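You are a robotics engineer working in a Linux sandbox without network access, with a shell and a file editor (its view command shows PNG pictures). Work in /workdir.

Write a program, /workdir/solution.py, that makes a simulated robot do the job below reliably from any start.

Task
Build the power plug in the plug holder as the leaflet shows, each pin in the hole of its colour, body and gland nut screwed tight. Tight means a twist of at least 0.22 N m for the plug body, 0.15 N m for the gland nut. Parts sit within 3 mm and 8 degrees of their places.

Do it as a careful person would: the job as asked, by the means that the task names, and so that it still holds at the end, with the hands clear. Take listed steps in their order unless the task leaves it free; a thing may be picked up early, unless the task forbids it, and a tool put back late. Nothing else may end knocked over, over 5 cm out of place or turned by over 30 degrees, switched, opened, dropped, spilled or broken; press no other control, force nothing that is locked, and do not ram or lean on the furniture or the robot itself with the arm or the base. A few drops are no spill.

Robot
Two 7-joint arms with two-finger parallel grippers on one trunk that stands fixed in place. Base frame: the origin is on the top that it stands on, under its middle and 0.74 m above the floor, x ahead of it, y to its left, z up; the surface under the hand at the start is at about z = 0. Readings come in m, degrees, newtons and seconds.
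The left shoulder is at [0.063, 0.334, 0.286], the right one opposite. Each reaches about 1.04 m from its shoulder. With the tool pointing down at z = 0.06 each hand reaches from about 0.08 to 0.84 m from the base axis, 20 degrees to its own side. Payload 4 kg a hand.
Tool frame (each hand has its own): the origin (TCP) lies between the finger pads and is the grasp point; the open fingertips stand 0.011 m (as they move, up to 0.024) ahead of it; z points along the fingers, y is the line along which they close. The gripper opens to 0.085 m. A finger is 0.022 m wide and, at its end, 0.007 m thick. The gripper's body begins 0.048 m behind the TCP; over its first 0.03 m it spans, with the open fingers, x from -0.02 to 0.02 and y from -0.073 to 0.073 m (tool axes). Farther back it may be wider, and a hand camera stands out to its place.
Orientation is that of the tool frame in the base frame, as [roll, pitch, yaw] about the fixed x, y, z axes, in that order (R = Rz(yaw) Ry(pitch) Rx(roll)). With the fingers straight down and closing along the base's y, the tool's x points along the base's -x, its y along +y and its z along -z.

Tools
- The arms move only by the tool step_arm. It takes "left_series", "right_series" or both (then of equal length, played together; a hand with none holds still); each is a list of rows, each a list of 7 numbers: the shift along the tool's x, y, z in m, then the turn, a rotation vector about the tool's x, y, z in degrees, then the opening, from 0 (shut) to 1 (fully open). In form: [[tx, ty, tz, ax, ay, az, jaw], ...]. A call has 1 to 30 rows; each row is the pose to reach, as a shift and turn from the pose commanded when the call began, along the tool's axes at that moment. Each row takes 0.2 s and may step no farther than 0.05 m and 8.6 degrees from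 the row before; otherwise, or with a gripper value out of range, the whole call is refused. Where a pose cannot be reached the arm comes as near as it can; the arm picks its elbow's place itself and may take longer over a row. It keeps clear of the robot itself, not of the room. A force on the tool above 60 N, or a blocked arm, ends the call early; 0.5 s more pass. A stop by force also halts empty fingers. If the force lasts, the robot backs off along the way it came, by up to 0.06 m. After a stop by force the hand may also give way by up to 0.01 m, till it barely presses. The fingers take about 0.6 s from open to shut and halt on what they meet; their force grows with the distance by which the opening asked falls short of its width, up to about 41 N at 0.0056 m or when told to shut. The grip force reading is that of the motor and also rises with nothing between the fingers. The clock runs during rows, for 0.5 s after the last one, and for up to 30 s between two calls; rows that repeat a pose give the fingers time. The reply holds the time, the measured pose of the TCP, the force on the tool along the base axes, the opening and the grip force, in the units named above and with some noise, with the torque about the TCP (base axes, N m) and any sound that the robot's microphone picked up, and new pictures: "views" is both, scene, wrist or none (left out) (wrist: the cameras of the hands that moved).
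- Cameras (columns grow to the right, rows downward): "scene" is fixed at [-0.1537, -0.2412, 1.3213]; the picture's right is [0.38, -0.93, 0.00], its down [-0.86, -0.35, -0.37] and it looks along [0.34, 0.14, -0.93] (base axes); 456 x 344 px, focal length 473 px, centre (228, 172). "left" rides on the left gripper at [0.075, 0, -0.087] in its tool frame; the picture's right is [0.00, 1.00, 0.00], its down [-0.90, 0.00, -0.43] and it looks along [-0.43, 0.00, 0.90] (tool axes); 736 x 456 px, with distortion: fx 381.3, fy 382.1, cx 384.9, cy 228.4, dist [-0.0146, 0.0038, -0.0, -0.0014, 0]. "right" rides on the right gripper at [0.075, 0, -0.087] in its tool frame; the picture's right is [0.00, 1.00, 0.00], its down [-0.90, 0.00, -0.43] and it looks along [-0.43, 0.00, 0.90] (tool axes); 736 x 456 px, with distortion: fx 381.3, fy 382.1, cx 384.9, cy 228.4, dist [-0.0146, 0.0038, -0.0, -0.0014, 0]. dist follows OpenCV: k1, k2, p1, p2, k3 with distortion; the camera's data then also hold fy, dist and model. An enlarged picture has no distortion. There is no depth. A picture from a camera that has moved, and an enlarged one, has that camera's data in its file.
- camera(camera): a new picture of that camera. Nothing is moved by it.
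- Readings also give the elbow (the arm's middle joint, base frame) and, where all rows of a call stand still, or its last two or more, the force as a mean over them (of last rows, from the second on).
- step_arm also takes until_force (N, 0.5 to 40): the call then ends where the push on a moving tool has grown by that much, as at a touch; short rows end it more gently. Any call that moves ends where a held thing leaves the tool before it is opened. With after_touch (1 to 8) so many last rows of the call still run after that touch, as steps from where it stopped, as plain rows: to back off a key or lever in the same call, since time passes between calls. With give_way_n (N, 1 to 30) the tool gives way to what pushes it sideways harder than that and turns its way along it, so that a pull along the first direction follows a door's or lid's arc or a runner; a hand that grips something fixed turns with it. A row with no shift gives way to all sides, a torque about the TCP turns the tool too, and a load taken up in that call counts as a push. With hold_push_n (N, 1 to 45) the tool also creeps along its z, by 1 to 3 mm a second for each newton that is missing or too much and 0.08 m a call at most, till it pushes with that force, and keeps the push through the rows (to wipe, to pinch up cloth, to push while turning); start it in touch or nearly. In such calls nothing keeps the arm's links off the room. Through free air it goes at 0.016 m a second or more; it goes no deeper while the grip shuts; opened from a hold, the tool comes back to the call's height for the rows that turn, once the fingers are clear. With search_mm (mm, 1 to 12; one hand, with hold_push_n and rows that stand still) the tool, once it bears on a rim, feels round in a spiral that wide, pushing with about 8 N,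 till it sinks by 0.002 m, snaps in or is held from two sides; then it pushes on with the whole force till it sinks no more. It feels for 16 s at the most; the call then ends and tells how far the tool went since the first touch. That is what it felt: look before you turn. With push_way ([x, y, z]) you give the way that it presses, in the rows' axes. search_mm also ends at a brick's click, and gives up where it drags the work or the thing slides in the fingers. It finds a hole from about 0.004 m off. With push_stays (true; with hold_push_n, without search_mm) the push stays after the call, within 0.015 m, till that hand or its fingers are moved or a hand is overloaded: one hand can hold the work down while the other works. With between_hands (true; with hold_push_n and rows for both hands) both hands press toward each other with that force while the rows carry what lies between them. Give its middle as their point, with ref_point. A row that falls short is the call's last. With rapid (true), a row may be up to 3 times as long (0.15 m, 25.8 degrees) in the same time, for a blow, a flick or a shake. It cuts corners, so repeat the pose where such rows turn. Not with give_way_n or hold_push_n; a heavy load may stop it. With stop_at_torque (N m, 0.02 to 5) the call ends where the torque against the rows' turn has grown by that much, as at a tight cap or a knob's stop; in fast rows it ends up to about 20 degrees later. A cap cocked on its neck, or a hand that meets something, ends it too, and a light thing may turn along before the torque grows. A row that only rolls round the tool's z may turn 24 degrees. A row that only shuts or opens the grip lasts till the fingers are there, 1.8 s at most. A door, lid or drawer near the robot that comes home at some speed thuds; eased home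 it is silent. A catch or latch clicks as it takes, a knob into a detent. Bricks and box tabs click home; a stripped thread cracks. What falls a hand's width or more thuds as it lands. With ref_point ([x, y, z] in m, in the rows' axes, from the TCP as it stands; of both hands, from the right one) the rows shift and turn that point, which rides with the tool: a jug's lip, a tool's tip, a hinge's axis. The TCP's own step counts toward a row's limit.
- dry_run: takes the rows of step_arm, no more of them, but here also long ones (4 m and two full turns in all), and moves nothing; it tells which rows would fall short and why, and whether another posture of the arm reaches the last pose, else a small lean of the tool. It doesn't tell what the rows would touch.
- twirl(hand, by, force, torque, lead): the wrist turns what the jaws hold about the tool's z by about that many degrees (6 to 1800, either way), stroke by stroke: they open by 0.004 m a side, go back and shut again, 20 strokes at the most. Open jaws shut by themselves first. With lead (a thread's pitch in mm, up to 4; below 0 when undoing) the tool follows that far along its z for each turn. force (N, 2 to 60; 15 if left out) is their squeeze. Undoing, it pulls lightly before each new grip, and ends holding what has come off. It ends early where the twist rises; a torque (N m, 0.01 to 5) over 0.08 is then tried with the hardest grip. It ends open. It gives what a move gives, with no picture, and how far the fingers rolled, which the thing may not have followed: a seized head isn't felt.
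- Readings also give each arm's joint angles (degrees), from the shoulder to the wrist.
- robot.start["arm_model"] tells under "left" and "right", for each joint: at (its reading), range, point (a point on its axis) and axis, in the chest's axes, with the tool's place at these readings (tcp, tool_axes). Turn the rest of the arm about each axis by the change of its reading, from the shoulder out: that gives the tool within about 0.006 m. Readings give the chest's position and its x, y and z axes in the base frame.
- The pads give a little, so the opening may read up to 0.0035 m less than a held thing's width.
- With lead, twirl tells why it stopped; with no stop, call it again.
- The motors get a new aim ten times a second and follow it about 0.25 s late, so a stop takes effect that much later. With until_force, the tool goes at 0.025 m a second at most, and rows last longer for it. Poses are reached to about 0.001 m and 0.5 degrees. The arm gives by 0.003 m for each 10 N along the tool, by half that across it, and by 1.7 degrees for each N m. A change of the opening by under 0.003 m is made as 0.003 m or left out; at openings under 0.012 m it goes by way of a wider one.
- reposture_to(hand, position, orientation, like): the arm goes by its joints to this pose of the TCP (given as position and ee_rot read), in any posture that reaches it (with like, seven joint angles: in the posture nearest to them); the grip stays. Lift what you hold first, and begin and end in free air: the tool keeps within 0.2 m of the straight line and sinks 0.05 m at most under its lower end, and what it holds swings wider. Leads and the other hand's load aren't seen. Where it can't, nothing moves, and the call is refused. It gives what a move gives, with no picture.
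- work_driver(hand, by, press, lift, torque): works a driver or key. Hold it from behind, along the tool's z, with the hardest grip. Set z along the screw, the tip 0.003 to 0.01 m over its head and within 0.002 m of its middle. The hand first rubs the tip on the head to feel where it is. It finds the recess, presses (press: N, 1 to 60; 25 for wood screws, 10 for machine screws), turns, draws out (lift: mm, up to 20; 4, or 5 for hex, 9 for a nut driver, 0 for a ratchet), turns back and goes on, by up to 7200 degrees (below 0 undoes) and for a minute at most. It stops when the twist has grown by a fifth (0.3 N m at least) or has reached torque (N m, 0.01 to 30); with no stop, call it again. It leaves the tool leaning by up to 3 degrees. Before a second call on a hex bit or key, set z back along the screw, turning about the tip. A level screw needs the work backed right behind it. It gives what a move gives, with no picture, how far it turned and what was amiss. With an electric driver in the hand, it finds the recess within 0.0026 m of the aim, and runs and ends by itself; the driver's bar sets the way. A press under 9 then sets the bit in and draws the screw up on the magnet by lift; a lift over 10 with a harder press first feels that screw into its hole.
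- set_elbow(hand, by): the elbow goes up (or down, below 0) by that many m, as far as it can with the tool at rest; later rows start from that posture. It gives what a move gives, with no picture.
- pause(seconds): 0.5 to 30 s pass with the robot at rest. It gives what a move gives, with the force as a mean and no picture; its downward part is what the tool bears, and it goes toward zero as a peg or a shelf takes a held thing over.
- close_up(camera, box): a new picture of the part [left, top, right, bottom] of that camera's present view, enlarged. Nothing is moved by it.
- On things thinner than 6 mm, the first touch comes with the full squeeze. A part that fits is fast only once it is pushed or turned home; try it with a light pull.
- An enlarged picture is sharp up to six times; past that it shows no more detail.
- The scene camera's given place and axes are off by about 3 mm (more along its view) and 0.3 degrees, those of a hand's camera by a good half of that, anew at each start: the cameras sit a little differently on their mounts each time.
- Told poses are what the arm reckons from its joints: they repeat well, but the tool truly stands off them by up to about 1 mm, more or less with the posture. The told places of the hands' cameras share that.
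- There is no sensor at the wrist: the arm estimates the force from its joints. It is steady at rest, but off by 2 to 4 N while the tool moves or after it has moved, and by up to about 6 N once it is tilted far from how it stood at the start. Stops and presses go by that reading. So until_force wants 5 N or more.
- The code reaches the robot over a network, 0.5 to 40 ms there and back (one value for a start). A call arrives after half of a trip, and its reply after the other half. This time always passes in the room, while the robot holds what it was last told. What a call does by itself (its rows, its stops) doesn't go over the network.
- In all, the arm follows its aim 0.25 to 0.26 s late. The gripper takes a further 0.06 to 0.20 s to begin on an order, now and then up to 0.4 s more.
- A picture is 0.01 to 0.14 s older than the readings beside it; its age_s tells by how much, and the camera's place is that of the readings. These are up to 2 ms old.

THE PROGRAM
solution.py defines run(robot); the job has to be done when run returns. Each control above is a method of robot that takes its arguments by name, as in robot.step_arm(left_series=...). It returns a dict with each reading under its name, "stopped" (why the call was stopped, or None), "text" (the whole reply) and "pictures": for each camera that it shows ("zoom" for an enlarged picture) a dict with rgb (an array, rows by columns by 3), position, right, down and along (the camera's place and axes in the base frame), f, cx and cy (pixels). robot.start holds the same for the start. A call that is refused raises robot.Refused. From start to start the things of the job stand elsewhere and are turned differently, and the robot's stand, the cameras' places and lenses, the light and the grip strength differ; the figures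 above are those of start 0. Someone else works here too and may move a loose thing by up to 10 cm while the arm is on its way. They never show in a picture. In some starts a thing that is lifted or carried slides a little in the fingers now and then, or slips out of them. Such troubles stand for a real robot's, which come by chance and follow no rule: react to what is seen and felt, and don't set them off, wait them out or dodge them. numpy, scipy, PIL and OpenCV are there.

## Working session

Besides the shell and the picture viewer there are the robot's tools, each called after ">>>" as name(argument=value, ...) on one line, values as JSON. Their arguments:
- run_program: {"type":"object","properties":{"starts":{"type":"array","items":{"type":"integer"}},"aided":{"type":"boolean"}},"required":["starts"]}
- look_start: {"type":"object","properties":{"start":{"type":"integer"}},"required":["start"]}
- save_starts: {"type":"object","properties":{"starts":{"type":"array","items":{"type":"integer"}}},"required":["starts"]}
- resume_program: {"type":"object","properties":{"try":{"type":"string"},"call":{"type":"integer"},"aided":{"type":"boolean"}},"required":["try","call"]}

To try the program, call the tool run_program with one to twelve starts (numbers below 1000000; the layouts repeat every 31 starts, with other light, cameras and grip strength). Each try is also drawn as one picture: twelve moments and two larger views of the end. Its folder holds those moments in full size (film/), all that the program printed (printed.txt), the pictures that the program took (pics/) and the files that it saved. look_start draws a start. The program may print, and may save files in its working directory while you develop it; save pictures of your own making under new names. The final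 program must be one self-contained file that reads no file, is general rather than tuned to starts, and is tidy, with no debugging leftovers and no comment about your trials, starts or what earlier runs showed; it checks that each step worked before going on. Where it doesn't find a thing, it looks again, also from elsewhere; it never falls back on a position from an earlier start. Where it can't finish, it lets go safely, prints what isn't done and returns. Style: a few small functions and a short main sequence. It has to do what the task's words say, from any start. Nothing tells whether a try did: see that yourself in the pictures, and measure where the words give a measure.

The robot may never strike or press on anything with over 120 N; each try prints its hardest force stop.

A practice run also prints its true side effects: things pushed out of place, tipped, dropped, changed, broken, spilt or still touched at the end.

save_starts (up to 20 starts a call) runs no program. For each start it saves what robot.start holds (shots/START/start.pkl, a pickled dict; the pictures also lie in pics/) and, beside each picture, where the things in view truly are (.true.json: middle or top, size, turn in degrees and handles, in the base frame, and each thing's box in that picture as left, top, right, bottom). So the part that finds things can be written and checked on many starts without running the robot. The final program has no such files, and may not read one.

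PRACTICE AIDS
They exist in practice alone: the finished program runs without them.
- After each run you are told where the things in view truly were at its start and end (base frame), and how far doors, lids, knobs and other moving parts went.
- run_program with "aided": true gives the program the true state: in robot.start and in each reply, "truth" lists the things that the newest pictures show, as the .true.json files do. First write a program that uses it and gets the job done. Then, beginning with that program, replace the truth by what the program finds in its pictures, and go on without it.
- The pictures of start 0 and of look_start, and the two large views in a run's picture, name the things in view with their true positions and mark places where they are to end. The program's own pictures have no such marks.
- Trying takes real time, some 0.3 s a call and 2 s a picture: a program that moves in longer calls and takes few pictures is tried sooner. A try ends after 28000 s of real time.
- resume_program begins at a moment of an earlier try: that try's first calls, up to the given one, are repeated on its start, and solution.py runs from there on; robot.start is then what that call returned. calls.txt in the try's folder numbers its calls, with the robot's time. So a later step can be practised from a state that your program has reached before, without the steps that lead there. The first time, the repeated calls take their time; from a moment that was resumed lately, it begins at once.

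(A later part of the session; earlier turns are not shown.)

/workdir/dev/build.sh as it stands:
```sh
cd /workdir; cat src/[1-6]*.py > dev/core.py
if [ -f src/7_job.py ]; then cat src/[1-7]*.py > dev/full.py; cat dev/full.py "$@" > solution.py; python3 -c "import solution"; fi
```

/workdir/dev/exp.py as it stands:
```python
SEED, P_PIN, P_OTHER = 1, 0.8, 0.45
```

```bash
cd /workdir; cat src/4_room.py src/5_finding.py src/6_hand.py
```

```text
# ---------------------------------------------------------------- room to move

def corner_gap(a, b):
    """The distance from a corner, given those from its two sides; below zero inside."""
    return np.hypot(np.maximum(a, 0), np.maximum(b, 0)) + np.minimum(np.maximum(a, b), 0)


def block_gap(points, block):
    """The distance of the points from a block (half length, half width, rounding, bottom, top)."""
    length, width, rounding, bottom, top = block
    side = corner_gap(np.abs(points[..., 0]) - length, np.abs(points[..., 1]) - width) - rounding
    return corner_gap(side, np.maximum(bottom - points[..., 2], points[..., 2] - top))


def ball_gap(balls, others):
    """The least distance between two sets of balls (x, y, z, radius)."""
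    balls, others = balls[..., :, None, :], others[..., None, :, :]
    return (np.linalg.norm(balls[..., :3] - others[..., :3], axis=-1) - balls[..., 3] - others[..., 3]).min((-1, -2))


def carry_balls(poses, balls):
    centres = balls[:, :3] @ poses[..., :3, :3].swapaxes(-1, -2) + poses[..., None, :3, 3]
    return np.concatenate([centres, np.broadcast_to(balls[:, 3:], centres.shape[:-1] + (1,))], -1)


def rod(start, end, radius, count):
    return np.insert(np.linspace(start, end, count, axis=-2), 3, radius, axis=-1)


@dataclass(eq=False)
class Thing:
    name: str
    shape: Shape
    colour: str
    pose = None  # while it is not known
    mistaken = ()  # places where something else was taken for it

    centre = property(lambda self: carry(self.pose, (0, 0, self.shape.height / 2)))

    def gap(self, points):
        local = carry(inv(self.pose), points)
        return np.min([block_gap(local, block) for block in self.shape.blocks], 0)


class Bench:
    """What stands on the bench, as far as it has been seen."""
    CELL = 0.01
    GRID = np.stack(np.meshgrid(np.arange(-0.5, 1, CELL), np.arange(-1.1, 1.1, CELL), 0.0, indexing="ij"), -1)[:, :, 0]
    MAST = [(np.eye(4), (0, 0, 0.052, 0, 0.05)), (np.eye(4), (0, 0, 0.035, 0, 0.1)),
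            (frame((-0.02, 0, 0)), (0.093, 0.028, 0, 0.085, 0.11)), (frame((0, 0, 0.1)) @ turn("y", -10.5), (0, 0, 0.026, 0, 0.75)),
            (frame((-0.12, 0, 0)), (0.04, 0.09, 0.06, 0.8, 1.1))]
    HEIGHTS = (0.16, 0.28, 2.0)  # of what may stand at the stock's front, a little behind it, and far behind or beside the bench

    def __init__(self, things):
        self.things, self.floor = things, 0.15  # nothing is known at first, so the arms stay high
        self.seen = self.mat = np.zeros(self.GRID.shape[:2], bool)
        self.fence_off(self.GRID[..., 0] > 0.4, -0.45, 0.5)

    def note(self, view):
        """Add what the view shows of the mat. The bench is the stretch of mat in front of the robot."""
        pixels = view.pixels(self.GRID)
        self.seen = self.seen | (view.shows(pixels) & (sample(view.masks["mat"], pixels) > 0.9))
        patches = label(binary_opening(self.seen))[0]
        front = patches[np.linalg.norm(self.GRID - [0.2, 0, 0], axis=-1) < 0.25]
        self.mat = binary_fill_holes(self.seen & binary_dilation(patches == np.bincount(front[front > 0], minlength=1).argmax()))

    def chart(self):
        """Fence off what is not mat, now that all things on it are known."""
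        free = self.mat.copy()
        for thing in self.things:
            if thing.pose is not None:
                free |= thing.gap(self.GRID + [0, 0, thing.centre[2]]) < 0.012
        across = self.GRID[..., 1][self.mat]
        self.floor = 0
        self.fence_off(~binary_fill_holes(free) & (self.GRID[..., 0] > 0.3), across.min(), across.max())

    def fence_off(self, stock, right, left):
        """Keep the arms from the stock's cells and all behind them, from the next bench, and from the shelf at the left."""
        x, y, stock = self.GRID[..., 0], self.GRID[..., 1], np.logical_or.accumulate(stock)
        front, behind, far = (np.pad(stock, ((cells, 0), (0, 0)))[:len(stock)] for cells in (0, 7, 18))
        front |= y < right - 0.05
        far |= (x > 0.05) & ((y < right - 0.25) | (y > left))
        self.fences = [self.CELL * (distance_transform_edt(~cells) - distance_transform_edt(cells)) for cells in (front, behind, far)]

    def cells(self, points):
        cell = np.round((points[..., :2] - self.GRID[0, 0, :2]) / self.CELL).astype(int)
        return tuple(np.moveaxis(np.clip(cell, 0, np.array(self.mat.shape) - 1), -1, 0))

    def gap(self, balls, ignore=()):
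        """The distance of each ball from whatever stands about, but for the things to ignore."""
        points, cells = balls[..., :3], self.cells(balls)
        gaps = np.min([corner_gap(fence[cells], points[..., 2] - top) for fence, top in zip(self.fences, self.HEIGHTS)], 0)
        for pose, block in self.MAST:
            gaps = np.minimum(gaps, block_gap(carry(inv(pose), points), block))
        low = points[..., 2] - balls[..., 3] < 0.24
        near = gaps[low]
        for thing in self.things:
            if thing.pose is not None and thing not in ignore:
                near = np.minimum(near, thing.gap(points[low]))
        gaps[low] = near
        return np.minimum(gaps, points[..., 2] - self.floor) - balls[..., 3]


class Arm:
    """An arm's joints, from the robot's own model."""
    MARGINS = np.radians([4, 4, 4, 2, 4, 3, 8])

    def __init__(self, model, chest):
        self.at = np.radians(model["at"])
        self.low, self.high = np.radians(model["range"]).T + [self.MARGINS, -self.MARGINS]
        self.low[5] = np.radians(25)  # the wrist stays bent the same way
        self.points = np.array(model["point"]) + chest
        self.axes = np.array(model["axis"]) / np.linalg.norm(model["axis"], axis=1)[:, None]
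        self.tool = frame(np.array(model["tcp"]) + chest, Rotation.from_matrix(np.array(model["tool_axes"]).T).as_matrix())
        self.base = self.points[0] * [1, 1, 0]
        self.column = np.vstack([rod(self.base + [0, 0, 0.02], self.base + [0, 0, 0.22], 0.05, 9),
                                 [*self.base[:2], self.points[1, 2], 0.068], [*(self.base + [-0.05, 0, 0.03]), 0.045]])
        low, high = self.low.copy(), self.high.copy()
        low[1:3], high[2] = np.radians([-40, -25]), np.radians(25)
        self.stock = np.random.default_rng(0).uniform(low, high, (30000, 7))
        self.index = KDTree(self.traits(self.forward(self.stock)[2]))

    @staticmethod
    def traits(tools):
        return np.hstack([tools[:, :3, 3] - 0.31 * tools[:, :3, 2], 0.15 * tools[:, :3, 2], 0.08 * tools[:, :3, 0]])

    def forward(self, postures):
        """The joints' places and axes, and the tool's pose, for each posture."""
        spin, shift = np.tile(np.eye(3), (len(postures), 1, 1)), np.zeros((len(postures), 3))
        points, axes = [], []
        for point, axis, angles in zip(self.points, self.axes, (postures - self.at).T[..., None, None]):
            points.append(spin @ point + shift)
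            axes.append(spin @ axis)
            cross = np.cross(np.eye(3), axis)
            spin = spin @ (np.eye(3) + np.sin(angles) * cross + (1 - np.cos(angles)) * (cross @ cross))
            shift = points[-1] - spin @ point
        tools = np.tile(np.eye(4), (len(postures), 1, 1))
        tools[:, :3, :3], tools[:, :3, 3] = spin @ self.tool[:3, :3], spin @ self.tool[:3, 3] + shift
        return np.stack(points, 1), np.stack(axes, 1), tools

    def guesses(self, goals, count):
        """Postures with the elbow up that bring the tool near each goal."""
        return self.stock[self.index.query(self.traits(goals), count)[1]].reshape(-1, 7)

    def solve(self, goals, postures):
        """The postures near the given ones that reach the goals, and which of them do."""
        postures, left = postures.copy(), np.arange(len(goals))
        for _ in range(25):
            points, axes, tools = self.forward(postures[left])
            spins = Rotation.from_matrix(goals[left, :3, :3] @ tools[:, :3, :3].swapaxes(1, 2)).as_rotvec()
            miss = np.hstack([goals[left, :3, 3] - tools[:, :3, 3], 0.3 * spins])
            gain = np.concatenate([np.cross(axes, tools[:, None, :3, 3] - points), 0.3 * axes], 2)
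            step = (gain @ np.linalg.solve(gain.swapaxes(1, 2) @ gain + 1e-4 * np.eye(6), miss[..., None]))[..., 0]
            step /= np.maximum(1, np.abs(step).max(1, keepdims=True) / 0.4)
            postures[left] = np.clip(postures[left] + step, self.low, self.high)
            left = left[np.linalg.norm(miss, axis=1) > 5e-4]
            if not len(left):
                break
        return postures, ~np.isin(np.arange(len(goals)), left)

    def links(self, postures):
        """Balls that cover the upper arm, the forearm and the wrist; and the tool's poses."""
        points, _, tools = self.forward(postures)
        return (rod(points[:, 1], points[:, 3], 0.06, 9), rod(points[:, 3], points[:, 5], 0.055, 8)[:, 1:],
                rod(points[:, 5], tools[:, :3, 3] - 0.15 * tools[:, :3, 2], 0.048, 6)[:, 1:], tools)



# ---------------------------------------------------------------- finding things on the mat

def silhouette(camera, shape, pose):
    mask = np.zeros(camera.size[::-1], np.uint8)
    for hull in shape.hulls:
        corners = np.clip(camera.pixels(carry(pose, hull)), -3000, 3000)
        cv2.fillConvexPoly(mask, cv2.convexHull(np.int32(16 * corners)), 1, shift=4)
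    return mask


def match(view, thing, pose, reach=3, grain=1):
    """How well the thing's colour gives way to the mat at its silhouette, and the pose within reach where it does best.

    Reach and grain are in mm. The score is 1 at best, 0 where the place is hidden, and below 0 where there is only mat."""
    points = carry(pose, thing.shape.hull)
    pixels, middle, reach = view.pixels(points), points.mean(0), reach // grain
    scale = view.pixel_size(middle) / grain
    if scale <= 0 or not view.shows(pixels).any() or np.ptp(pixels) * scale > 2000:
        return 0.0, pose
    size = np.int32(scale * np.ptp(pixels, axis=0)) + 14
    crop = np.array([[scale, 0, 7 - scale * pixels[:, 0].min()], [0, scale, 7 - scale * pixels[:, 1].min()], [0, 0, 1]])
    inside = silhouette(view.but(lens=crop @ view.lens, size=size), thing.shape, pose)
    depth = cv2.distanceTransform(inside, cv2.DIST_L2, 3) - cv2.distanceTransform(1 - inside, cv2.DIST_L2, 3)
    rim, surround = (depth > 1.2) & (depth < 3), (depth < -1.5) & (depth > -5)
    colour, mat = (cv2.warpAffine(view.masks[name], crop[:2] + [0, 0, reach], size + 2 * reach) for name in (thing.colour, "mat"))
    filled, free, empty = (cv2.matchTemplate(mask, np.float32(band / band.sum()), cv2.TM_CCORR)
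                           for mask, band in ((colour, rim), (mat, surround), (mat * (1 - colour), rim)))
    _, score, _, shift = cv2.minMaxLoc(filled * free - 0.7 * empty)
    return score, frame(view.at_height(view.pixels(middle) + (np.array(shift) - reach) / scale, middle[2]) - middle) @ pose


def patches(view, thing, others, bench):
    """The middle, and the doubt about it (mm), of each patch of the thing's colour that the others don't explain."""
    mask = np.uint8(view.masks[thing.colour])
    for other in others:
        mask[binary_dilation(silhouette(view, other.shape, other.pose), iterations=2)] = 0
    off_mat, size = Bench.CELL * distance_transform_edt(~bench.mat), 1000 * np.ptp(thing.shape.hull, axis=0).max()
    for left, top, width, height, area in cv2.connectedComponentsWithStats(mask)[2][1:]:
        middle = view.at_height([left + width / 2, top + height / 2], 0.015)
        scale = view.pixel_size(middle)
        extent = scale * max(width, height)
        if 0.5 * size < extent < 2.5 * size + 30 and area * scale ** 2 > 4 * size and off_mat[bench.cells(middle)] < 0.07:
            yield middle * [1, 1, 0], int(min(10 + abs(extent - size) / 2, 70))


def laid(shape):
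    """The pose of a shape that lies on its side, along x."""
    return lift(shape.radius) @ turn("y", 90) @ lift(-shape.height / 2)


def rests(shape):
    """The poses in which a shape can rest on the mat at the origin."""
    spins = [turn("z", angle) for angle in range(0, 360, 15)]
    if shape in (HOLDER, RACK):
        return spins[:12]
    return spins[:not isinstance(shape, Pin)] + [spin @ laid(shape) for spin in spins if shape.height > shape.radius]


def find(thing, views, bench, least):
    """The pose in which the thing shows best in one view and is not missing in another, or None."""
    found = [(least, None)]
    others = [other for other in bench.things if other is not thing and other.pose is not None]
    for view in views:
        for middle, reach in patches(view, thing, others, bench):
            guesses = [match(view, thing, frame(middle) @ rest, reach, grain=2) for rest in rests(thing.shape)]
            for score, pose in (guesses[0], best(guesses)):
                pivot = frame(carry(pose, (0, 0, thing.shape.height / 2)))
                free = all(other.gap(pivot[:3, 3]) > 0.004 for other in others)
                if score > 0.15 and free and all(np.linalg.norm(pivot[:3, 3] - miss) > 0.015 for miss in thing.mistaken):
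                    pose = best(match(view, thing, nudge([0, 0, 0, 0, 0, angle], pivot) @ pose, 6) for angle in np.arange(-4, 5) / 30)[1]
                    scores = [match(other, thing, pose)[0] for other in views]
                    found.append((max(scores) + min(0, *scores) + 0.04 * (tilt(pose) < 45), pose))
    return best(found)[1]

# ---------------------------------------------------------------- a hand

@dataclass
class Way:
    """Tool poses in a straight run, the last of which a hand can travel to in the given posture."""
    hand: "Hand"
    poses: np.ndarray
    posture: np.ndarray
    cost: float


class Hand:
    CAMERA = frame((0.075, 0, -0.0873)) @ turn("zy", [90, -25.47])
    PARKED = np.radians([50, -26, -45, 49, 76, 112, -32])  # drawn back above its own base

    def __init__(self, robot, side, bench):
        self.robot, self.side, self.bench, self.reply = robot, side, bench, robot.start
        self.arm = Arm(robot.start["arm_model"][side], np.array(robot.start["chest position"]))
        self.lens = Camera(robot.start["pictures"][side], np.eye(4))
        self.aim, self.jaw = self.pose, Fingers.OPEN
        self.mount, self.mount_score = self.CAMERA, 0.3
        self.other = self.way = self.held = self.grasp = None
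        self.parked, self.still, self.barred = False, False, []

    pose = property(lambda self: frame(self.reading("position")) @ turn("xyz", self.reading("ee_rot")))
    posture = property(lambda self: np.radians(self.reading("joint angles")))
    opening = property(lambda self: self.reading("opening"))
    fingers = property(lambda self: [(Fingers(self.opening), self.pose)])

    def reading(self, name):
        return self.reply[f"{self.side}_{name}"]

    def astray(self):
        return np.linalg.norm((self.pose - self.aim)[:3, 3])

    # ------------------------------------------------------------ clearance

    def balls(self, posture):
        """Balls that cover the whole arm."""
        *links, tools = self.arm.links(posture[None])
        return np.vstack([self.arm.column, *(link[0] for link in links), carry_balls(tools[0], Fingers(0.085).balls()[-16:])])

    def gaps(self, postures, balls, other, ignore=()):
        """The arm's distances from the other arm, from itself and from the room; and the tool's from the room."""
        upper, fore, wrist, tools = self.arm.links(postures)
        tool, arm = carry_balls(tools, balls), np.concatenate([upper[:, 2:], fore, wrist], 1)
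        front = np.concatenate([wrist, tool], 1)
        own = np.minimum(ball_gap(front, self.arm.column), ball_gap(front[:, 2:], upper))
        apart = ball_gap(np.concatenate([arm, tool], 1), other) - 0.02
        return np.c_[apart, own, self.bench.gap(arm)], self.bench.gap(tool, ignore)

    def ways(self, runs, openings, ignore=()):
        """The best way along each run of tool poses, or None where the arm can't follow it or has no room."""
        runs, ways = np.asarray(runs), [None] * len(runs)
        balls = np.vstack([Fingers(opening).balls() for opening in openings])
        roomy = self.bench.gap(carry_balls(runs, balls), ignore).min((1, 2)) > 0
        for pose in self.barred:
            roomy &= np.abs(runs[:, 0] - pose).max((1, 2)) > 0.05
        which = np.repeat(np.flatnonzero(roomy), 5)
        if not len(which):
            return ways
        postures, costs = self.arm.guesses(runs[roomy, 0], 5), np.zeros(len(which))
        other = self.other.balls(self.PARKED)
        for step in range(runs.shape[1]):
            postures, good = self.arm.solve(runs[which, step], postures)
            arm, tool = self.gaps(postures, balls, other, ignore)
            tight = np.c_[arm, tool + np.where(balls[:, 3] < 0.01, 0.01, 0)].min(1)
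            slack = np.minimum(postures - self.arm.low, self.arm.high - postures).min(1)
            costs = np.maximum(costs, 2 * np.maximum(1 - tight / 0.02, 0) + np.maximum(1 - slack / 0.15, 0))
            good &= (arm[:, 0] > -0.012) & (arm[:, 1:].min(1) > 0.002)
            which, postures, costs = which[good], postures[good], costs[good]
            if not len(which):
                return ways
        costs += 0.5 * np.abs(postures[:, 2]) + 0.04 * np.abs(postures - self.posture).sum(1)
        for best in np.argsort(-costs):
            ways[which[best]] = Way(self, runs[which[best]], postures[best], costs[best])
        return ways

    def loaded(self):
        """Balls that cover the hand and what it holds, in the tool frame."""
        load = carry(inv(self.grasp), self.held.shape.hull[::3]) if self.held else np.zeros((0, 3))
        return np.vstack([Fingers(self.opening).balls(), np.insert(load, 3, 0.003, axis=1)])

    def keeps_clear(self, postures, margin):
        """Whether all of the arm keeps the margin on the path, or near its ends only gains room."""
        gaps = np.hstack(self.gaps(postures, self.loaded(), self.other.balls(self.other.posture), [self.held]))
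        leaving, arriving = np.maximum.accumulate(gaps), np.maximum.accumulate(gaps[::-1])[::-1]
        return (gaps > np.minimum(margin, np.minimum(leaving, arriving) - 0.003)).all()

    def glide(self, way):
        """Tool poses that lead to the way over whatever stands between; a held part stays as low as it can. Or None."""
        postures, balls = np.linspace(self.posture, way.posture, 41), self.loaded()
        tools = self.arm.forward(postures)[2]
        tools[[0, -1]] = self.aim, way.poses[-1]
        run = np.cumsum([0, *np.linalg.norm(np.diff(tools[:, :2, 3], axis=0), axis=1)])
        for margin in (0.02, 0.006):
            path = tools.copy()
            heights, left = path[:, 2, 3], np.arange(len(path))
            heights[1:-1] = 0 if self.held else np.linspace(*heights[[0, -1]], len(path))[1:-1]
            while len(left) and heights.max() < 0.6:
                left = left[self.bench.gap(carry_balls(path[left], balls), [self.held]).min(1) < margin]
                heights[left] += 0.008
            heights[:] = np.max(heights - 1.2 * np.abs(run - run[:, None]), 1)
            solved, good = self.arm.solve(path, postures)
            if not len(left) and good.all() and np.abs(np.diff(solved, axis=0)).max() < 0.5 and self.keeps_clear(solved, 0.005):
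                return [*path, way.poses[-1]]
        return None

    def route(self, goal):
        """Postures that lead clear of everything from here to the goal."""
        ends = np.array([self.posture, goal])
        tools = self.arm.forward(ends)[2]
        raised = [self.arm.solve(lift(height) @ tools, ends)[0] for height in (0.06, 0.14, 0.25)]
        stock = self.arm.stock[:4000]
        stock = stock[self.arm.forward(stock)[2][:, 2, 3] > 0.3]
        detours = stock[np.argsort(np.linalg.norm((stock - ends[:, None]) * [3, 3, 2, 2, 1, 1, 0.5], axis=2).sum(0))[:25]]
        upright = ends * [1, 0, 1, 1, 1, 1, 1]
        routes = [[], *raised, upright[:1], upright, *([a, via, b] for via in detours for a, b in raised[:2])]
        for margin, vias in itertools.product((0.025, 0.008, 0), routes):
            corners = [ends[0], *vias, goal]
            legs = [np.linspace(a, b, 2 + int(np.abs(b - a).max() / 0.04)) for a, b in itertools.pairwise(corners)]
            if self.keeps_clear(np.vstack(legs), margin):
                return corners
        raise Trouble(f"no clear route for the {self.side} arm")

    # ------------------------------------------------------------ moving

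    def call(self, tool, **arguments):
        try:
            self.reply = getattr(self.robot, tool)(**arguments)
        except self.robot.Refused as refusal:
            raise Trouble(f"{tool} was refused: {refusal}") from None
        stopped, self.still = self.reply["stopped"], tool == "pause"
        if stopped:
            self.aim = self.pose
        if self.held and not self.held.fills(self.opening):
            part, self.held = self.held, None
            part.lose(self.pose[:3, 3])
            raise Trouble(f"the {part.name} slipped out of the fingers")
        return stopped

    def step(self, poses, **options):
        rows = [[*change[:3, 3], *rotvec(change), self.jaw / Fingers.OPEN] for change in inv(self.aim) @ poses]
        self.aim = poses[-1]
        return self.call("step_arm", views="none", **{f"{self.side}_series": rows}, **options)

    def move(self, *goals, step=0.04, rest=0, **options):
        """Go straight from goal to goal, and rest for so many rows. Tells whether the tool got there."""
        poses = np.array([*paced(np.array([self.aim, *goals]), step), *rest * goals[-1:]])
        for leg in np.array_split(poses, 1 + len(poses) // 23):
            if self.step(leg, **options) or self.astray() > 0.008:
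                self.aim = self.pose
                return False
        return True

    def feel_in(self):
        """Feel round, bearing down lightly, till the held part sinks into its place."""
        self.step(np.array(2 * [self.aim]), hold_push_n=10, search_mm=3, push_way=(-self.aim[2, :3]).tolist())
        self.aim = self.pose

    def grip(self, opening):
        if self.jaw != min(opening, Fingers.OPEN):
            self.jaw = min(opening, Fingers.OPEN)
            self.move(self.aim, rest=1)

    def let_go(self, opening):
        self.held = None
        self.grip(opening)

    def follow(self, corners, goal=None):
        """Go by the joints through the postures, in stages so short that the tool keeps to that path."""
        stages = np.vstack([np.linspace(a, b, 2 + int(np.abs(b - a)[:6].max() / 0.9))[1:] for a, b in itertools.pairwise(corners)])
        tools = self.arm.forward(stages)[2]
        if goal is not None:
            tools[-1] = goal
        for posture, tool in zip(stages, tools):
            angles = Rotation.from_matrix(tool[:3, :3]).as_euler("xyz", degrees=True)
            stopped = self.call("reposture_to", hand=self.side, position=tool[:3, 3].tolist(), orientation=angles.tolist(),
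                                like=np.degrees(posture).tolist())
            if stopped:
                raise Trouble(f"the {self.side} arm was stopped on its way: {stopped}")
            self.aim = tool

    def park(self):
        if not self.parked:
            self.follow(self.route(self.PARKED))
            self.parked = True

    def travel(self, way):
        """Go to the outer end of the way. A way that can't be reached is not planned again."""
        self.other.park()
        if not self.held:
            self.grip(Fingers.OPEN)
        path = None if self.parked else self.glide(way)
        self.parked, self.way = False, way
        try:
            if not (path and self.move(*path, step=0.025 if self.held else 0.045)):
                self.follow(self.route(way.posture), way.poses[-1])
        except Trouble:
            self.barred.append(way.poses[0])
            raise

    # ------------------------------------------------------------ looking

    def camera(self, tool):
        return self.lens.but(pose=tool @ self.mount)

    def settle(self):
        """Come to rest, and reckon from the measured pose if the aim has strayed from it."""
        if not self.still:
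            self.call("pause", seconds=0.5)
        if self.astray() > 0.0015:
            self.aim = self.pose

    def glance(self):
        """The whole picture of the hand's camera. With the fingers open, it also tells how the camera sits."""
        self.settle()
        view = View(self.robot.camera(camera=self.side)["pictures"][self.side], self.CAMERA)
        if self.opening > Fingers.OPEN - 0.001:
            score, motion = fit(view, [(Bare(Fingers(Fingers.OPEN)), np.eye(4))], view.pose, [1.5, 1.5, 2, 0.12, 0.12, 0.12])
            if score > self.mount_score:
                self.mount, self.mount_score = inv(motion) @ self.CAMERA, score
        return view.but(pose=self.pose @ self.mount)

    def look(self, shape, pose, margin=0.008):
        """An enlarged picture of a shape."""
        self.settle()
        camera = self.camera(self.pose)
        pixels, margin = camera.pixels(carry(pose, shape.hull)), 1000 * margin / camera.pixel_size(pose[:3, 3])
        corner = np.clip(pixels.min(0) - margin, 0, camera.size - 40)
        box = np.r_[corner, np.clip(pixels.max(0) + margin, corner + 40, camera.size)].astype(int).tolist()
        return View(self.robot.close_up(camera=self.side, box=box)["pictures"]["zoom"], camera.pose)
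```

```bash
cd /workdir; cat dev/hook.py dev/s.py dev/off.py dev/m.py; ls runs | tail -5
```

```text
# ======== development hooks
import time as _time, traceback as _tb, pickle as _pk
np.set_printoptions(suppress=True, linewidth=220, precision=2)
_LOG = open("log.txt", "w"); _S = dict(t=0, n=0, calls=0, tag="", truth={}, depth=0)
def _log(*a): _LOG.write(f"{_S['t']:6.1f} #{_S['calls']:<3} " + " ".join(str(x) for x in a) + "\n"); _LOG.flush()
def _six(p): return np.r_[p[:3, 3] * 1000, rotvec(p)].round(1)
_print = print
def print(*a): _log("PRINT", *a); _print(*a)
class _Spy:
    def __init__(s, r): s.r = r; s.start = r.start; s.Refused = r.Refused; _S["o"] = r.start
    def __getattr__(s, name):
        def f(**k):
            try: o = getattr(s.r, name)(**k)
            except s.r.Refused as e:
                h = k.get("hand")
                if name == "reposture_to": _log("REFUSED", h, "from", _S["o"][h + "_joint angles"], _S["o"][h + "_position"], "to", np.round(k["like"]).tolist(), np.round(k["position"], 3).tolist(), "other", np.round(_S["o"][{"left": "right", "right": "left"}[h] + "_joint angles"]).tolist())
                raise
            if "left_position" in o: _S["o"] = o
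            _S["calls"] += 1; _S["t"] = o.get("time", _S["t"])
            tr = o.get("truth") or []
            for t in (tr["things"] if isinstance(tr, dict) else tr): _S["truth"][t["name"]] = t
            h = k.get("hand") or ("left" if "left_series" in k else "right")
            if o.get("stopped") or name == "twirl": _log("  ", name, "STOP", (o["stopped"] or "").replace("the force on the tool changed by as much as was asked", "until_force").split("; the commanded")[0][:110], np.array(o[h + "_ft_force"]), "z", o[h + "_position"][2], [l for l in o["text"].split("\n") if "rolled" in l or "strokes" in l])
            for l in o.get("text", "").split("\n"):
                if l.startswith("sound"): _log("  ", l)
            return o
        return f
def _true(name):
    key = name.replace(" pin", " contact pin")
    t = [t for n, t in _S["truth"].items() if n.endswith(key)]
    return f"true {np.array(t[0]['centre']) * 1000} yaw {wrap(t[0]['yaw'] - 90):.0f} tilt {t[0]['tilt']}" if t else ""
_fit = fit
def fit(view, pieces, pivot, spread, hiding=()):
    score, motion = _fit(view, pieces, pivot, spread, hiding)
    _S.setdefault("fits", []).append((score, view, [(s, motion @ p) for s, p in pieces], hiding, _six(inv(pivot) @ motion @ pivot)))
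    return score, motion
def _draw(name):
    fits = _S.pop("fits", []); out = []
    for view in {id(f[1]): f[1] for f in fits}.values():
        mine = [f for f in fits if f[1] is view]; f = max(mine, key=lambda f: f[0])
        im = view.rgb[:, :, ::-1].copy()
        for u in view.pixels(visible_edges(view, f[2], f[3]).mean(1)): cv2.circle(im, tuple(np.int32(u * 8)), 6, (255, 255, 0), -1, cv2.LINE_AA, 3)
        _S["n"] += 1; cv2.imwrite(f"o{_S['n']:03d}_{name.replace(' ', '_')}.jpg", im[::-1, ::-1], [1, 85])
        out.append(f"o{_S['n']} {[round(float(m[0]), 2) for m in mine]} {f[4]}")
    return " | ".join(out)
def _wrap(cls, name, tell):
    old = getattr(cls, name)
    def new(self, *a, **k):
        t0 = _time.process_time()
        try: r = old(self, *a, **k)
        except Trouble as e:
            _log(name, "TROUBLE", e, _draw(name)); raise
        _log(name, *tell(self, r, *a), f"[{_time.process_time() - t0:.1f}s]"); return r
    setattr(cls, name, new)
def _way(w): return f"{w.hand.side} lean {lean_of(w.poses[0]):.0f} yaw {np.degrees(np.arctan2(w.poses[0][1,1], w.poses[0][0,1])) - 90:.0f} cost {w.cost:.2f} at {w.poses[0][:3,3]*1000}"
_wrap(Job, "search", lambda j, r, things, *a: [len(r), *(f"{t.name} {(t.centre*1000).round()} tilt {tilt(t.pose):.0f};" for t in things), _draw("glance")[:0], [(h.mount[:3,3]*1000-[75,0,-87.3]).round(1).tolist() for h in j.hands]])
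_wrap(Job, "read_rack", lambda j, r: [_draw("rack"), [(p.name[:5], round(p.pose[1, 3] * 1000)) for p in j.parts if p.is_pin]])
_wrap(Job, "plan", lambda j, w, p: [p.name, w and _way(w)])
_wrap(Job, "sight", lambda j, r, h, p, *a: [p.name, r, _draw("sight_" + p.name), (p.centre * 1000).round(1), f"yaw {heading(p.pose):.1f} tilt {tilt(p.pose):.0f}", _true(p.name)])
_wrap(Job, "sight_held", lambda j, r, h, p: [p.name, _draw("held_" + p.name), _way(h.way), h.opening])
_wrap(Job, "sight_stack", lambda j, r, *a: [_draw("stack")])
def _absent(j, p, r):
    if not r or p is j.parts[-1] or (p.thread and not p.tight): return ""
    n = j.parts[j.parts.index(p) + 1]; f = _S["fits"][-1]; keep = list(_S["fits"])
    sc = measure(f[1], n.shape, [n.place], [1, 1, 3, 1, 1, 0.01], list(f[3]) + [(p.shape, p.pose)])[0]; _S["fits"] = keep
    return f"absent {n.name[:5]} {sc:.2f}"
_wrap(Job, "check", lambda j, r, p, *a: [p.name, r, _absent(j, p, r), _draw("check_" + p.name), _six(inv(p.place) @ p.pose), _true(p.name)])
_wrap(Job, "press_home", lambda j, r, p: [r, _draw("press")[:0], _say(next(h for h in j.hands if not h.parked), "ring") if _S["truth"] else ""])
for _n in ("insert", "set_down", "unhook", "screw"): _wrap(Job, _n, lambda j, r, *a, _n=_n: [_draw(_n)])
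_let_go = Hand.let_go
def _lg(h, o): _log("   let_go", h.held.name, "part at", _six(inv(h.held.place) @ h.pose @ inv(h.grasp)), np.array(h.reading("ft_force"))); _let_go(h, o)
Hand.let_go = _lg
_travel = Hand.travel
def _tv(h, way):
    t0, c0 = _S["t"], _S.get("follows", 0)
    try: _travel(h, way)
    finally: _log("   travel", h.side, "JOINTS" if _S.get("follows", 0) > c0 else "glide", h.held.name if h.held else "", f"{_S['t'] - t0:.1f}s", np.degrees(h.posture).round(), "off", np.degrees(h.posture - way.posture).round()[[0, 2, 4, 6]])
Hand.travel = _tv
_route = Hand.route
def _rt(h, goal):
    if goal is not h.PARKED: _S["follows"] = _S.get("follows", 0) + 1
    return _route(h, goal)
Hand.route = _rt
_move = Hand.move
def _mv(h, *g, **k):
    r = _move(h, *g, **k)
    if not r and not h.reply["stopped"]: _log("SHORT", _six(inv(g[-1]) @ h.pose), h.reply["text"][:200].replace("\n", " "))
    return r
Hand.move = _mv
_feel = Hand.feel_in
def _fl(h):
    p = h.pose; _feel(h); _log("   FEEL", (h.pose - p)[:3, 3] * 1000, [l for l in h.reply["text"].split("\n") if not l.startswith(("left_", "right_", "time", "chest"))][:3])
Hand.feel_in = _fl
_run = run
def run(robot):
    try: _run(_Spy(robot))
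    except Exception: _log(_tb.format_exc()); raise
    _log("END", _time.process_time())
import os as _os
def _dump(job):
    _os.makedirs("st", exist_ok=True)
    keep = lambda o, names: {n: getattr(o, n) for n in names if hasattr(o, n)}
    _pk.dump(dict(things={t.name: keep(t, ("pose", "last_seen", "fell", "upset", "verified", "on_plug", "tight")) for t in job.bench.things}, stack=[t.name for t in job.stack],
                  bench=keep(job.bench, ("floor", "seen", "mat")),
                  hands=[{**keep(h, ("aim", "jaw", "mount", "mount_score", "parked", "grasp")), "held": h.held and h.held.name} for h in job.hands],
                  start={k: v for k, v in job.hands[0].robot.start.items() if k in ("arm_model", "chest position")},
                  pictures={s: {**p, "rgb": np.zeros(p["rgb"].shape[:2], bool)[:, :, None]} for s, p in job.hands[0].robot.start["pictures"].items()}),
             _gz.open(f"st/{_S['calls']}.pkl", "wb"))
import gzip as _gz
def _before(name):
    old = getattr(Job, name)
    def new(self, *a, **k):
        _dump(self); _log("STATE", name, *[x.name for x in a if hasattr(x, "name")]); return old(self, *a, **k)
    setattr(Job, name, new)
for _n in ("build_in", "unhook"): _before(_n)
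def _restore(robot, path):
    d = _pk.load(_gz.open("/workdir/runs/" + path)); spy = _Spy(robot); spy.start = {**robot.start, **d["start"], "pictures": d["pictures"]}
    job = Job(spy); by = {t.name: t for t in job.bench.things}
    for n, v in d["things"].items(): vars(by[n]).update(v)
    job.stack = [by[n] for n in d["stack"]]; vars(job.bench).update(d["bench"]); job.bench.chart()
    for h, v in zip(job.hands, d["hands"]): vars(h).update(v); h.held = by.get(v["held"])
    return job, by
def _say(hand, *names):
    hand.robot.camera(camera=hand.side)
    return " | ".join(n + " " + _true(n)[5:] for n in names)
import sys,glob,re
for d in sorted(sum((glob.glob(f'runs/{a}*') for a in sys.argv[1:]),[])):
    L=open(d+'/log.txt').read().split('\n'); print('==',d, next((l.split()[0] for l in L if ' END' in l),'NO END'))
    last=None
    for l in L:
        if re.search(r'PRINT|DROP|LOST|set_down|press_home False|REFUSED|SHORT|FEEL|JOINTS \w|Traceback|Error|check (?!ring).* False|sight .* False|sound',l) or ('STOP' in l and 'until_force' not in l and 'twirl' not in l):
            key=l[12:]
            if key!=last: print(l[:200])
            last=key
import sys, gzip, pickle; sys.path.insert(0, '/workdir/dev')
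from full import *
np.set_printoptions(suppress=True, linewidth=200, precision=2)
class R:
    class Refused(Exception): pass
def restore(run, call):
    d = pickle.load(gzip.open(f'/workdir/runs/{run}/st/{call}.pkl')); r = R()
    r.start = {**pickle.load(open(f'/workdir/shots/{int(run.split("start")[1]) % 31}/start.pkl', 'rb')), **d["start"]}
    job = Job(r); by = {t.name: t for t in job.bench.things}
    for n, v in d["things"].items(): vars(by[n]).update(v)
    job.stack = [by[n] for n in d["stack"]]; vars(job.bench).update(d["bench"]); job.bench.chart()
    for h, v in zip(job.hands, d["hands"]): vars(h).update(v); h.held = by.get(v["held"])
    return job, by
def say(w): return w and f"{w.hand.side} lean {lean_of(w.poses[0]):.0f} yaw {yaw_of(w.poses[0]):.0f} cost {w.cost:.2f} at {w.poses[0][:3,3]*1000}"
import sys,cv2,numpy as np
out,cols,w=sys.argv[1],int(sys.argv[2]),int(sys.argv[3])
ims=[]
for f in sys.argv[4:]:
    im=cv2.imread(f); h=int(w*454/736)
    s=min(w/im.shape[1],h/im.shape[0]); im=cv2.resize(im,None,fx=s,fy=s,interpolation=cv2.INTER_AREA)
    c=np.zeros((h,w,3),np.uint8); c[:min(h,im.shape[0]),:min(w,im.shape[1])]=im[:h,:w]
    cv2.putText(c,f.split('/')[-1][:-4],(5,16),0,0.5,(255,255,0),1); ims.append(c)
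while len(ims)%cols: ims.append(np.zeros_like(ims[0]))
cv2.imwrite(out,np.vstack([np.hstack(ims[i:i+cols]) for i in range(0,len(ims),cols)]))
047_start19
047_start20
047_start6
047_start7
048_start6
```

```bash
cd /workdir; sh dev/build.sh dev/hook.py dev/drop.py dev/exp.py
```

```text
(no output)
```

>>> run_program(starts=[6,21,22,24], aided=true)

```text
start 6: the program ran to its end; ended at 2535 s after 1120 calls; force stops 0; side effects: none; picture: runs/049_start6/film.png
truly, at the start (base frame, m): plug shell middle [0.295, 0.23, 0.032], turned -79.0 degrees; contact carrier middle [0.013, 0.179, 0.015], turned -38.0 degrees; pin retainer middle [0.309, 0.335, 0.006], turned 76.0 degrees; sealing ring middle [0.026, 0.422, 0.004], turned 175.0 degrees; clamping cage middle [0.154, 0.102, 0.012], turned 144.0 degrees; cable grommet middle [-0.007, -0.104, 0.013], turned 51.0 degrees; plug body middle [0.279, 0.493, 0.03], turned -133.0 degrees; gland nut middle [0.191, -0.013, 0.017], turned -152.0 degrees; leaflet middle [0.507, 0.154, 0.133], turned -86.0 degrees; parts carton middle [0.505, -0.24, 0.075], turned -92.0 degrees; parts carton middle [0.505, 0.56, 0.075], turned -87.0 degrees
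truly, at the end (base frame, m): plug shell middle [0.1, 0.256, 0.05], turned -62.0 degrees; contact carrier middle [0.013, 0.179, 0.015], turned -38.0 degrees; green contact pin middle [0.13, -0.148, 0.049], turned -90.0 degrees; brown contact pin middle [0.13, -0.034, 0.048], turned -90.0 degrees; black contact pin middle [0.13, -0.186, 0.048], turned -90.0 degrees; grey contact pin middle [0.13, -0.072, 0.048], turned -90.0 degrees; blue contact pin middle [0.13, -0.11, 0.048], turned -90.0 degrees; pin retainer middle [0.309, 0.335, 0.006], turned 76.0 degrees; sealing ring middle [0.026, 0.422, 0.004], turned 175.0 degrees; clamping cage middle [0.154, 0.102, 0.012], turned 144.0 degrees; cable grommet middle [-0.007, -0.104, 0.013], turned 51.0 degrees; plug body middle [0.279, 0.493, 0.03], turned -133.0 degrees; gland nut middle [0.191, -0.013, 0.017], turned -152.0 degrees

start 21: the program ran to its end; ended at 948 s after 436 calls; force stops 0; side effects: none; picture: runs/049_start21/film.png
truly, at the start (base frame, m): plug shell middle [0.242, 0.075, 0.032], turned 2.0 degrees; contact carrier middle [0.242, 0.341, 0.015], turned 83.0 degrees; green contact pin middle [0.23, -0.148, 0.049], turned -90.0 degrees; pin retainer middle [0.17, 0.471, 0.006], turned -115.0 degrees; sealing ring middle [0.348, 0.523, 0.004], turned -136.0 degrees; clamping cage middle [0.049, -0.129, 0.012], turned 93.0 degrees; cable grommet middle [0.346, -0.212, 0.013], turned -8.0 degrees; plug body middle [0.057, 0.479, 0.03], turned -101.0 degrees; gland nut middle [0.258, -0.272, 0.017], turned 17.0 degrees; leaflet middle [0.509, 0.176, 0.133], turned -99.0 degrees; parts carton middle [0.605, -0.24, 0.075], turned -92.0 degrees
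truly, at the end (base frame, m): plug shell middle [0.269, 0.001, 0.028], turned -119.0 degrees; contact carrier middle [0.242, 0.341, 0.015], turned 83.0 degrees; green contact pin middle [0.23, -0.148, 0.049], turned -90.0 degrees; brown contact pin middle [0.23, -0.034, 0.048], turned -90.0 degrees; black contact pin middle [0.23, -0.186, 0.048], turned -90.0 degrees; grey contact pin middle [0.23, -0.072, 0.048], turned -90.0 degrees; blue contact pin middle [0.23, -0.11, 0.048], turned -90.0 degrees; pin retainer middle [0.17, 0.471, 0.006], turned -115.0 degrees; sealing ring middle [0.348, 0.523, 0.004], turned -136.0 degrees; clamping cage middle [0.049, -0.129, 0.012], turned 93.0 degrees; cable grommet middle [0.346, -0.212, 0.013], turned -8.0 degrees; plug body middle [0.057, 0.479, 0.03], turned -101.0 degrees; gland nut middle [0.258, -0.272, 0.017], turned 17.0 degrees

start 22: the program ran to its end; ended at 4195 s after 2021 calls; force stops 0; side effects: none; picture: runs/049_start22/film.png
truly, at the start (base frame, m): plug shell middle [0.371, 0.238, 0.032], turned 114.0 degrees; contact carrier middle [0.181, 0.306, 0.015], turned 173.0 degrees; green contact pin middle [0.23, -0.248, 0.049], turned -90.0 degrees; brown contact pin middle [0.23, -0.134, 0.048], turned -90.0 degrees; black contact pin middle [0.23, -0.286, 0.048], turned -90.0 degrees; grey contact pin middle [0.23, -0.172, 0.048], turned -90.0 degrees; blue contact pin middle [0.23, -0.21, 0.048], turned -90.0 degrees; pin retainer middle [0.196, 0.426, 0.006], turned 84.0 degrees; sealing ring middle [0.211, -0.024, 0.004], turned -76.0 degrees; clamping cage middle [0.163, 0.213, 0.012], turned -139.0 degrees; cable grommet middle [0.19, -0.127, 0.013], turned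 20.0 degrees; plug body middle [0.378, 0.387, 0.03], turned -143.0 degrees; gland nut middle [0.362, 0.019, 0.017], turned 73.0 degrees; leaflet middle [0.556, 0.073, 0.133], turned -92.0 degrees; parts carton middle [0.605, -0.34, 0.075], turned -92.0 degrees; parts carton middle [0.605, 0.46, 0.075], turned -87.0 degrees
truly, at the end (base frame, m): plug shell middle [0.238, 0.125, 0.042], turned -90.0 degrees; brown contact pin middle [0.289, -0.032, 0.005], turned -25.0 degrees; black contact pin middle [0.252, 0.116, 0.063], turned 128.0 degrees; grey contact pin middle [0.252, 0.134, 0.063], turned -125.0 degrees; pin retainer middle [0.24, 0.125, 0.092], turned -163.0 degrees; clamping cage middle [0.342, -0.104, 0.014], turned -150.0 degrees; cable grommet middle [0.063, -0.003, 0.013], turned -24.0 degrees; plug body middle [0.24, 0.125, 0.104], turned -76.0 degrees; gland nut middle [0.362, 0.019, 0.017], turned 73.0 degrees

start 24: the program ran to its end; ended at 3667 s after 1834 calls; force stops 0; side effects: none; picture: runs/049_start24/film.png
truly, at the start (base frame, m): plug shell middle [0.074, 0.599, 0.032], turned -14.0 degrees; contact carrier middle [0.318, 0.133, 0.015], turned -52.0 degrees; pin retainer middle [0.342, 0.41, 0.006], turned -173.0 degrees; clamping cage middle [0.186, 0.114, 0.012], turned 151.0 degrees; cable grommet middle [0.244, -0.02, 0.013], turned -6.0 degrees; plug body middle [0.335, 0.578, 0.03], turned -42.0 degrees; gland nut middle [0.017, -0.089, 0.017], turned 83.0 degrees; parts carton middle [0.555, 0.61, 0.075], turned -87.0 degrees; leaflet middle [0.518, 0.213, 0.133], turned -94.0 degrees; parts carton middle [0.555, -0.19, 0.075], turned -92.0 degrees
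truly, at the end (base frame, m): plug shell middle [0.188, 0.275, 0.042], turned -93.0 degrees; brown contact pin middle [0.184, 0.124, 0.006], turned -15.0 degrees; blue contact pin middle [0.185, 0.288, 0.063], turned -5.0 degrees; pin retainer middle [0.189, 0.274, 0.092], turned -164.0 degrees; sealing ring middle [0.19, 0.275, 0.061], turned -66.0 degrees; clamping cage middle [0.184, 0.114, 0.014], turned -26.0 degrees; cable grommet middle [0.264, 0.005, 0.013], turned -101.0 degrees; plug body middle [0.19, 0.275, 0.104], turned 10.0 degrees; gland nut middle [0.017, -0.089, 0.017], turned 83.0 degrees
```

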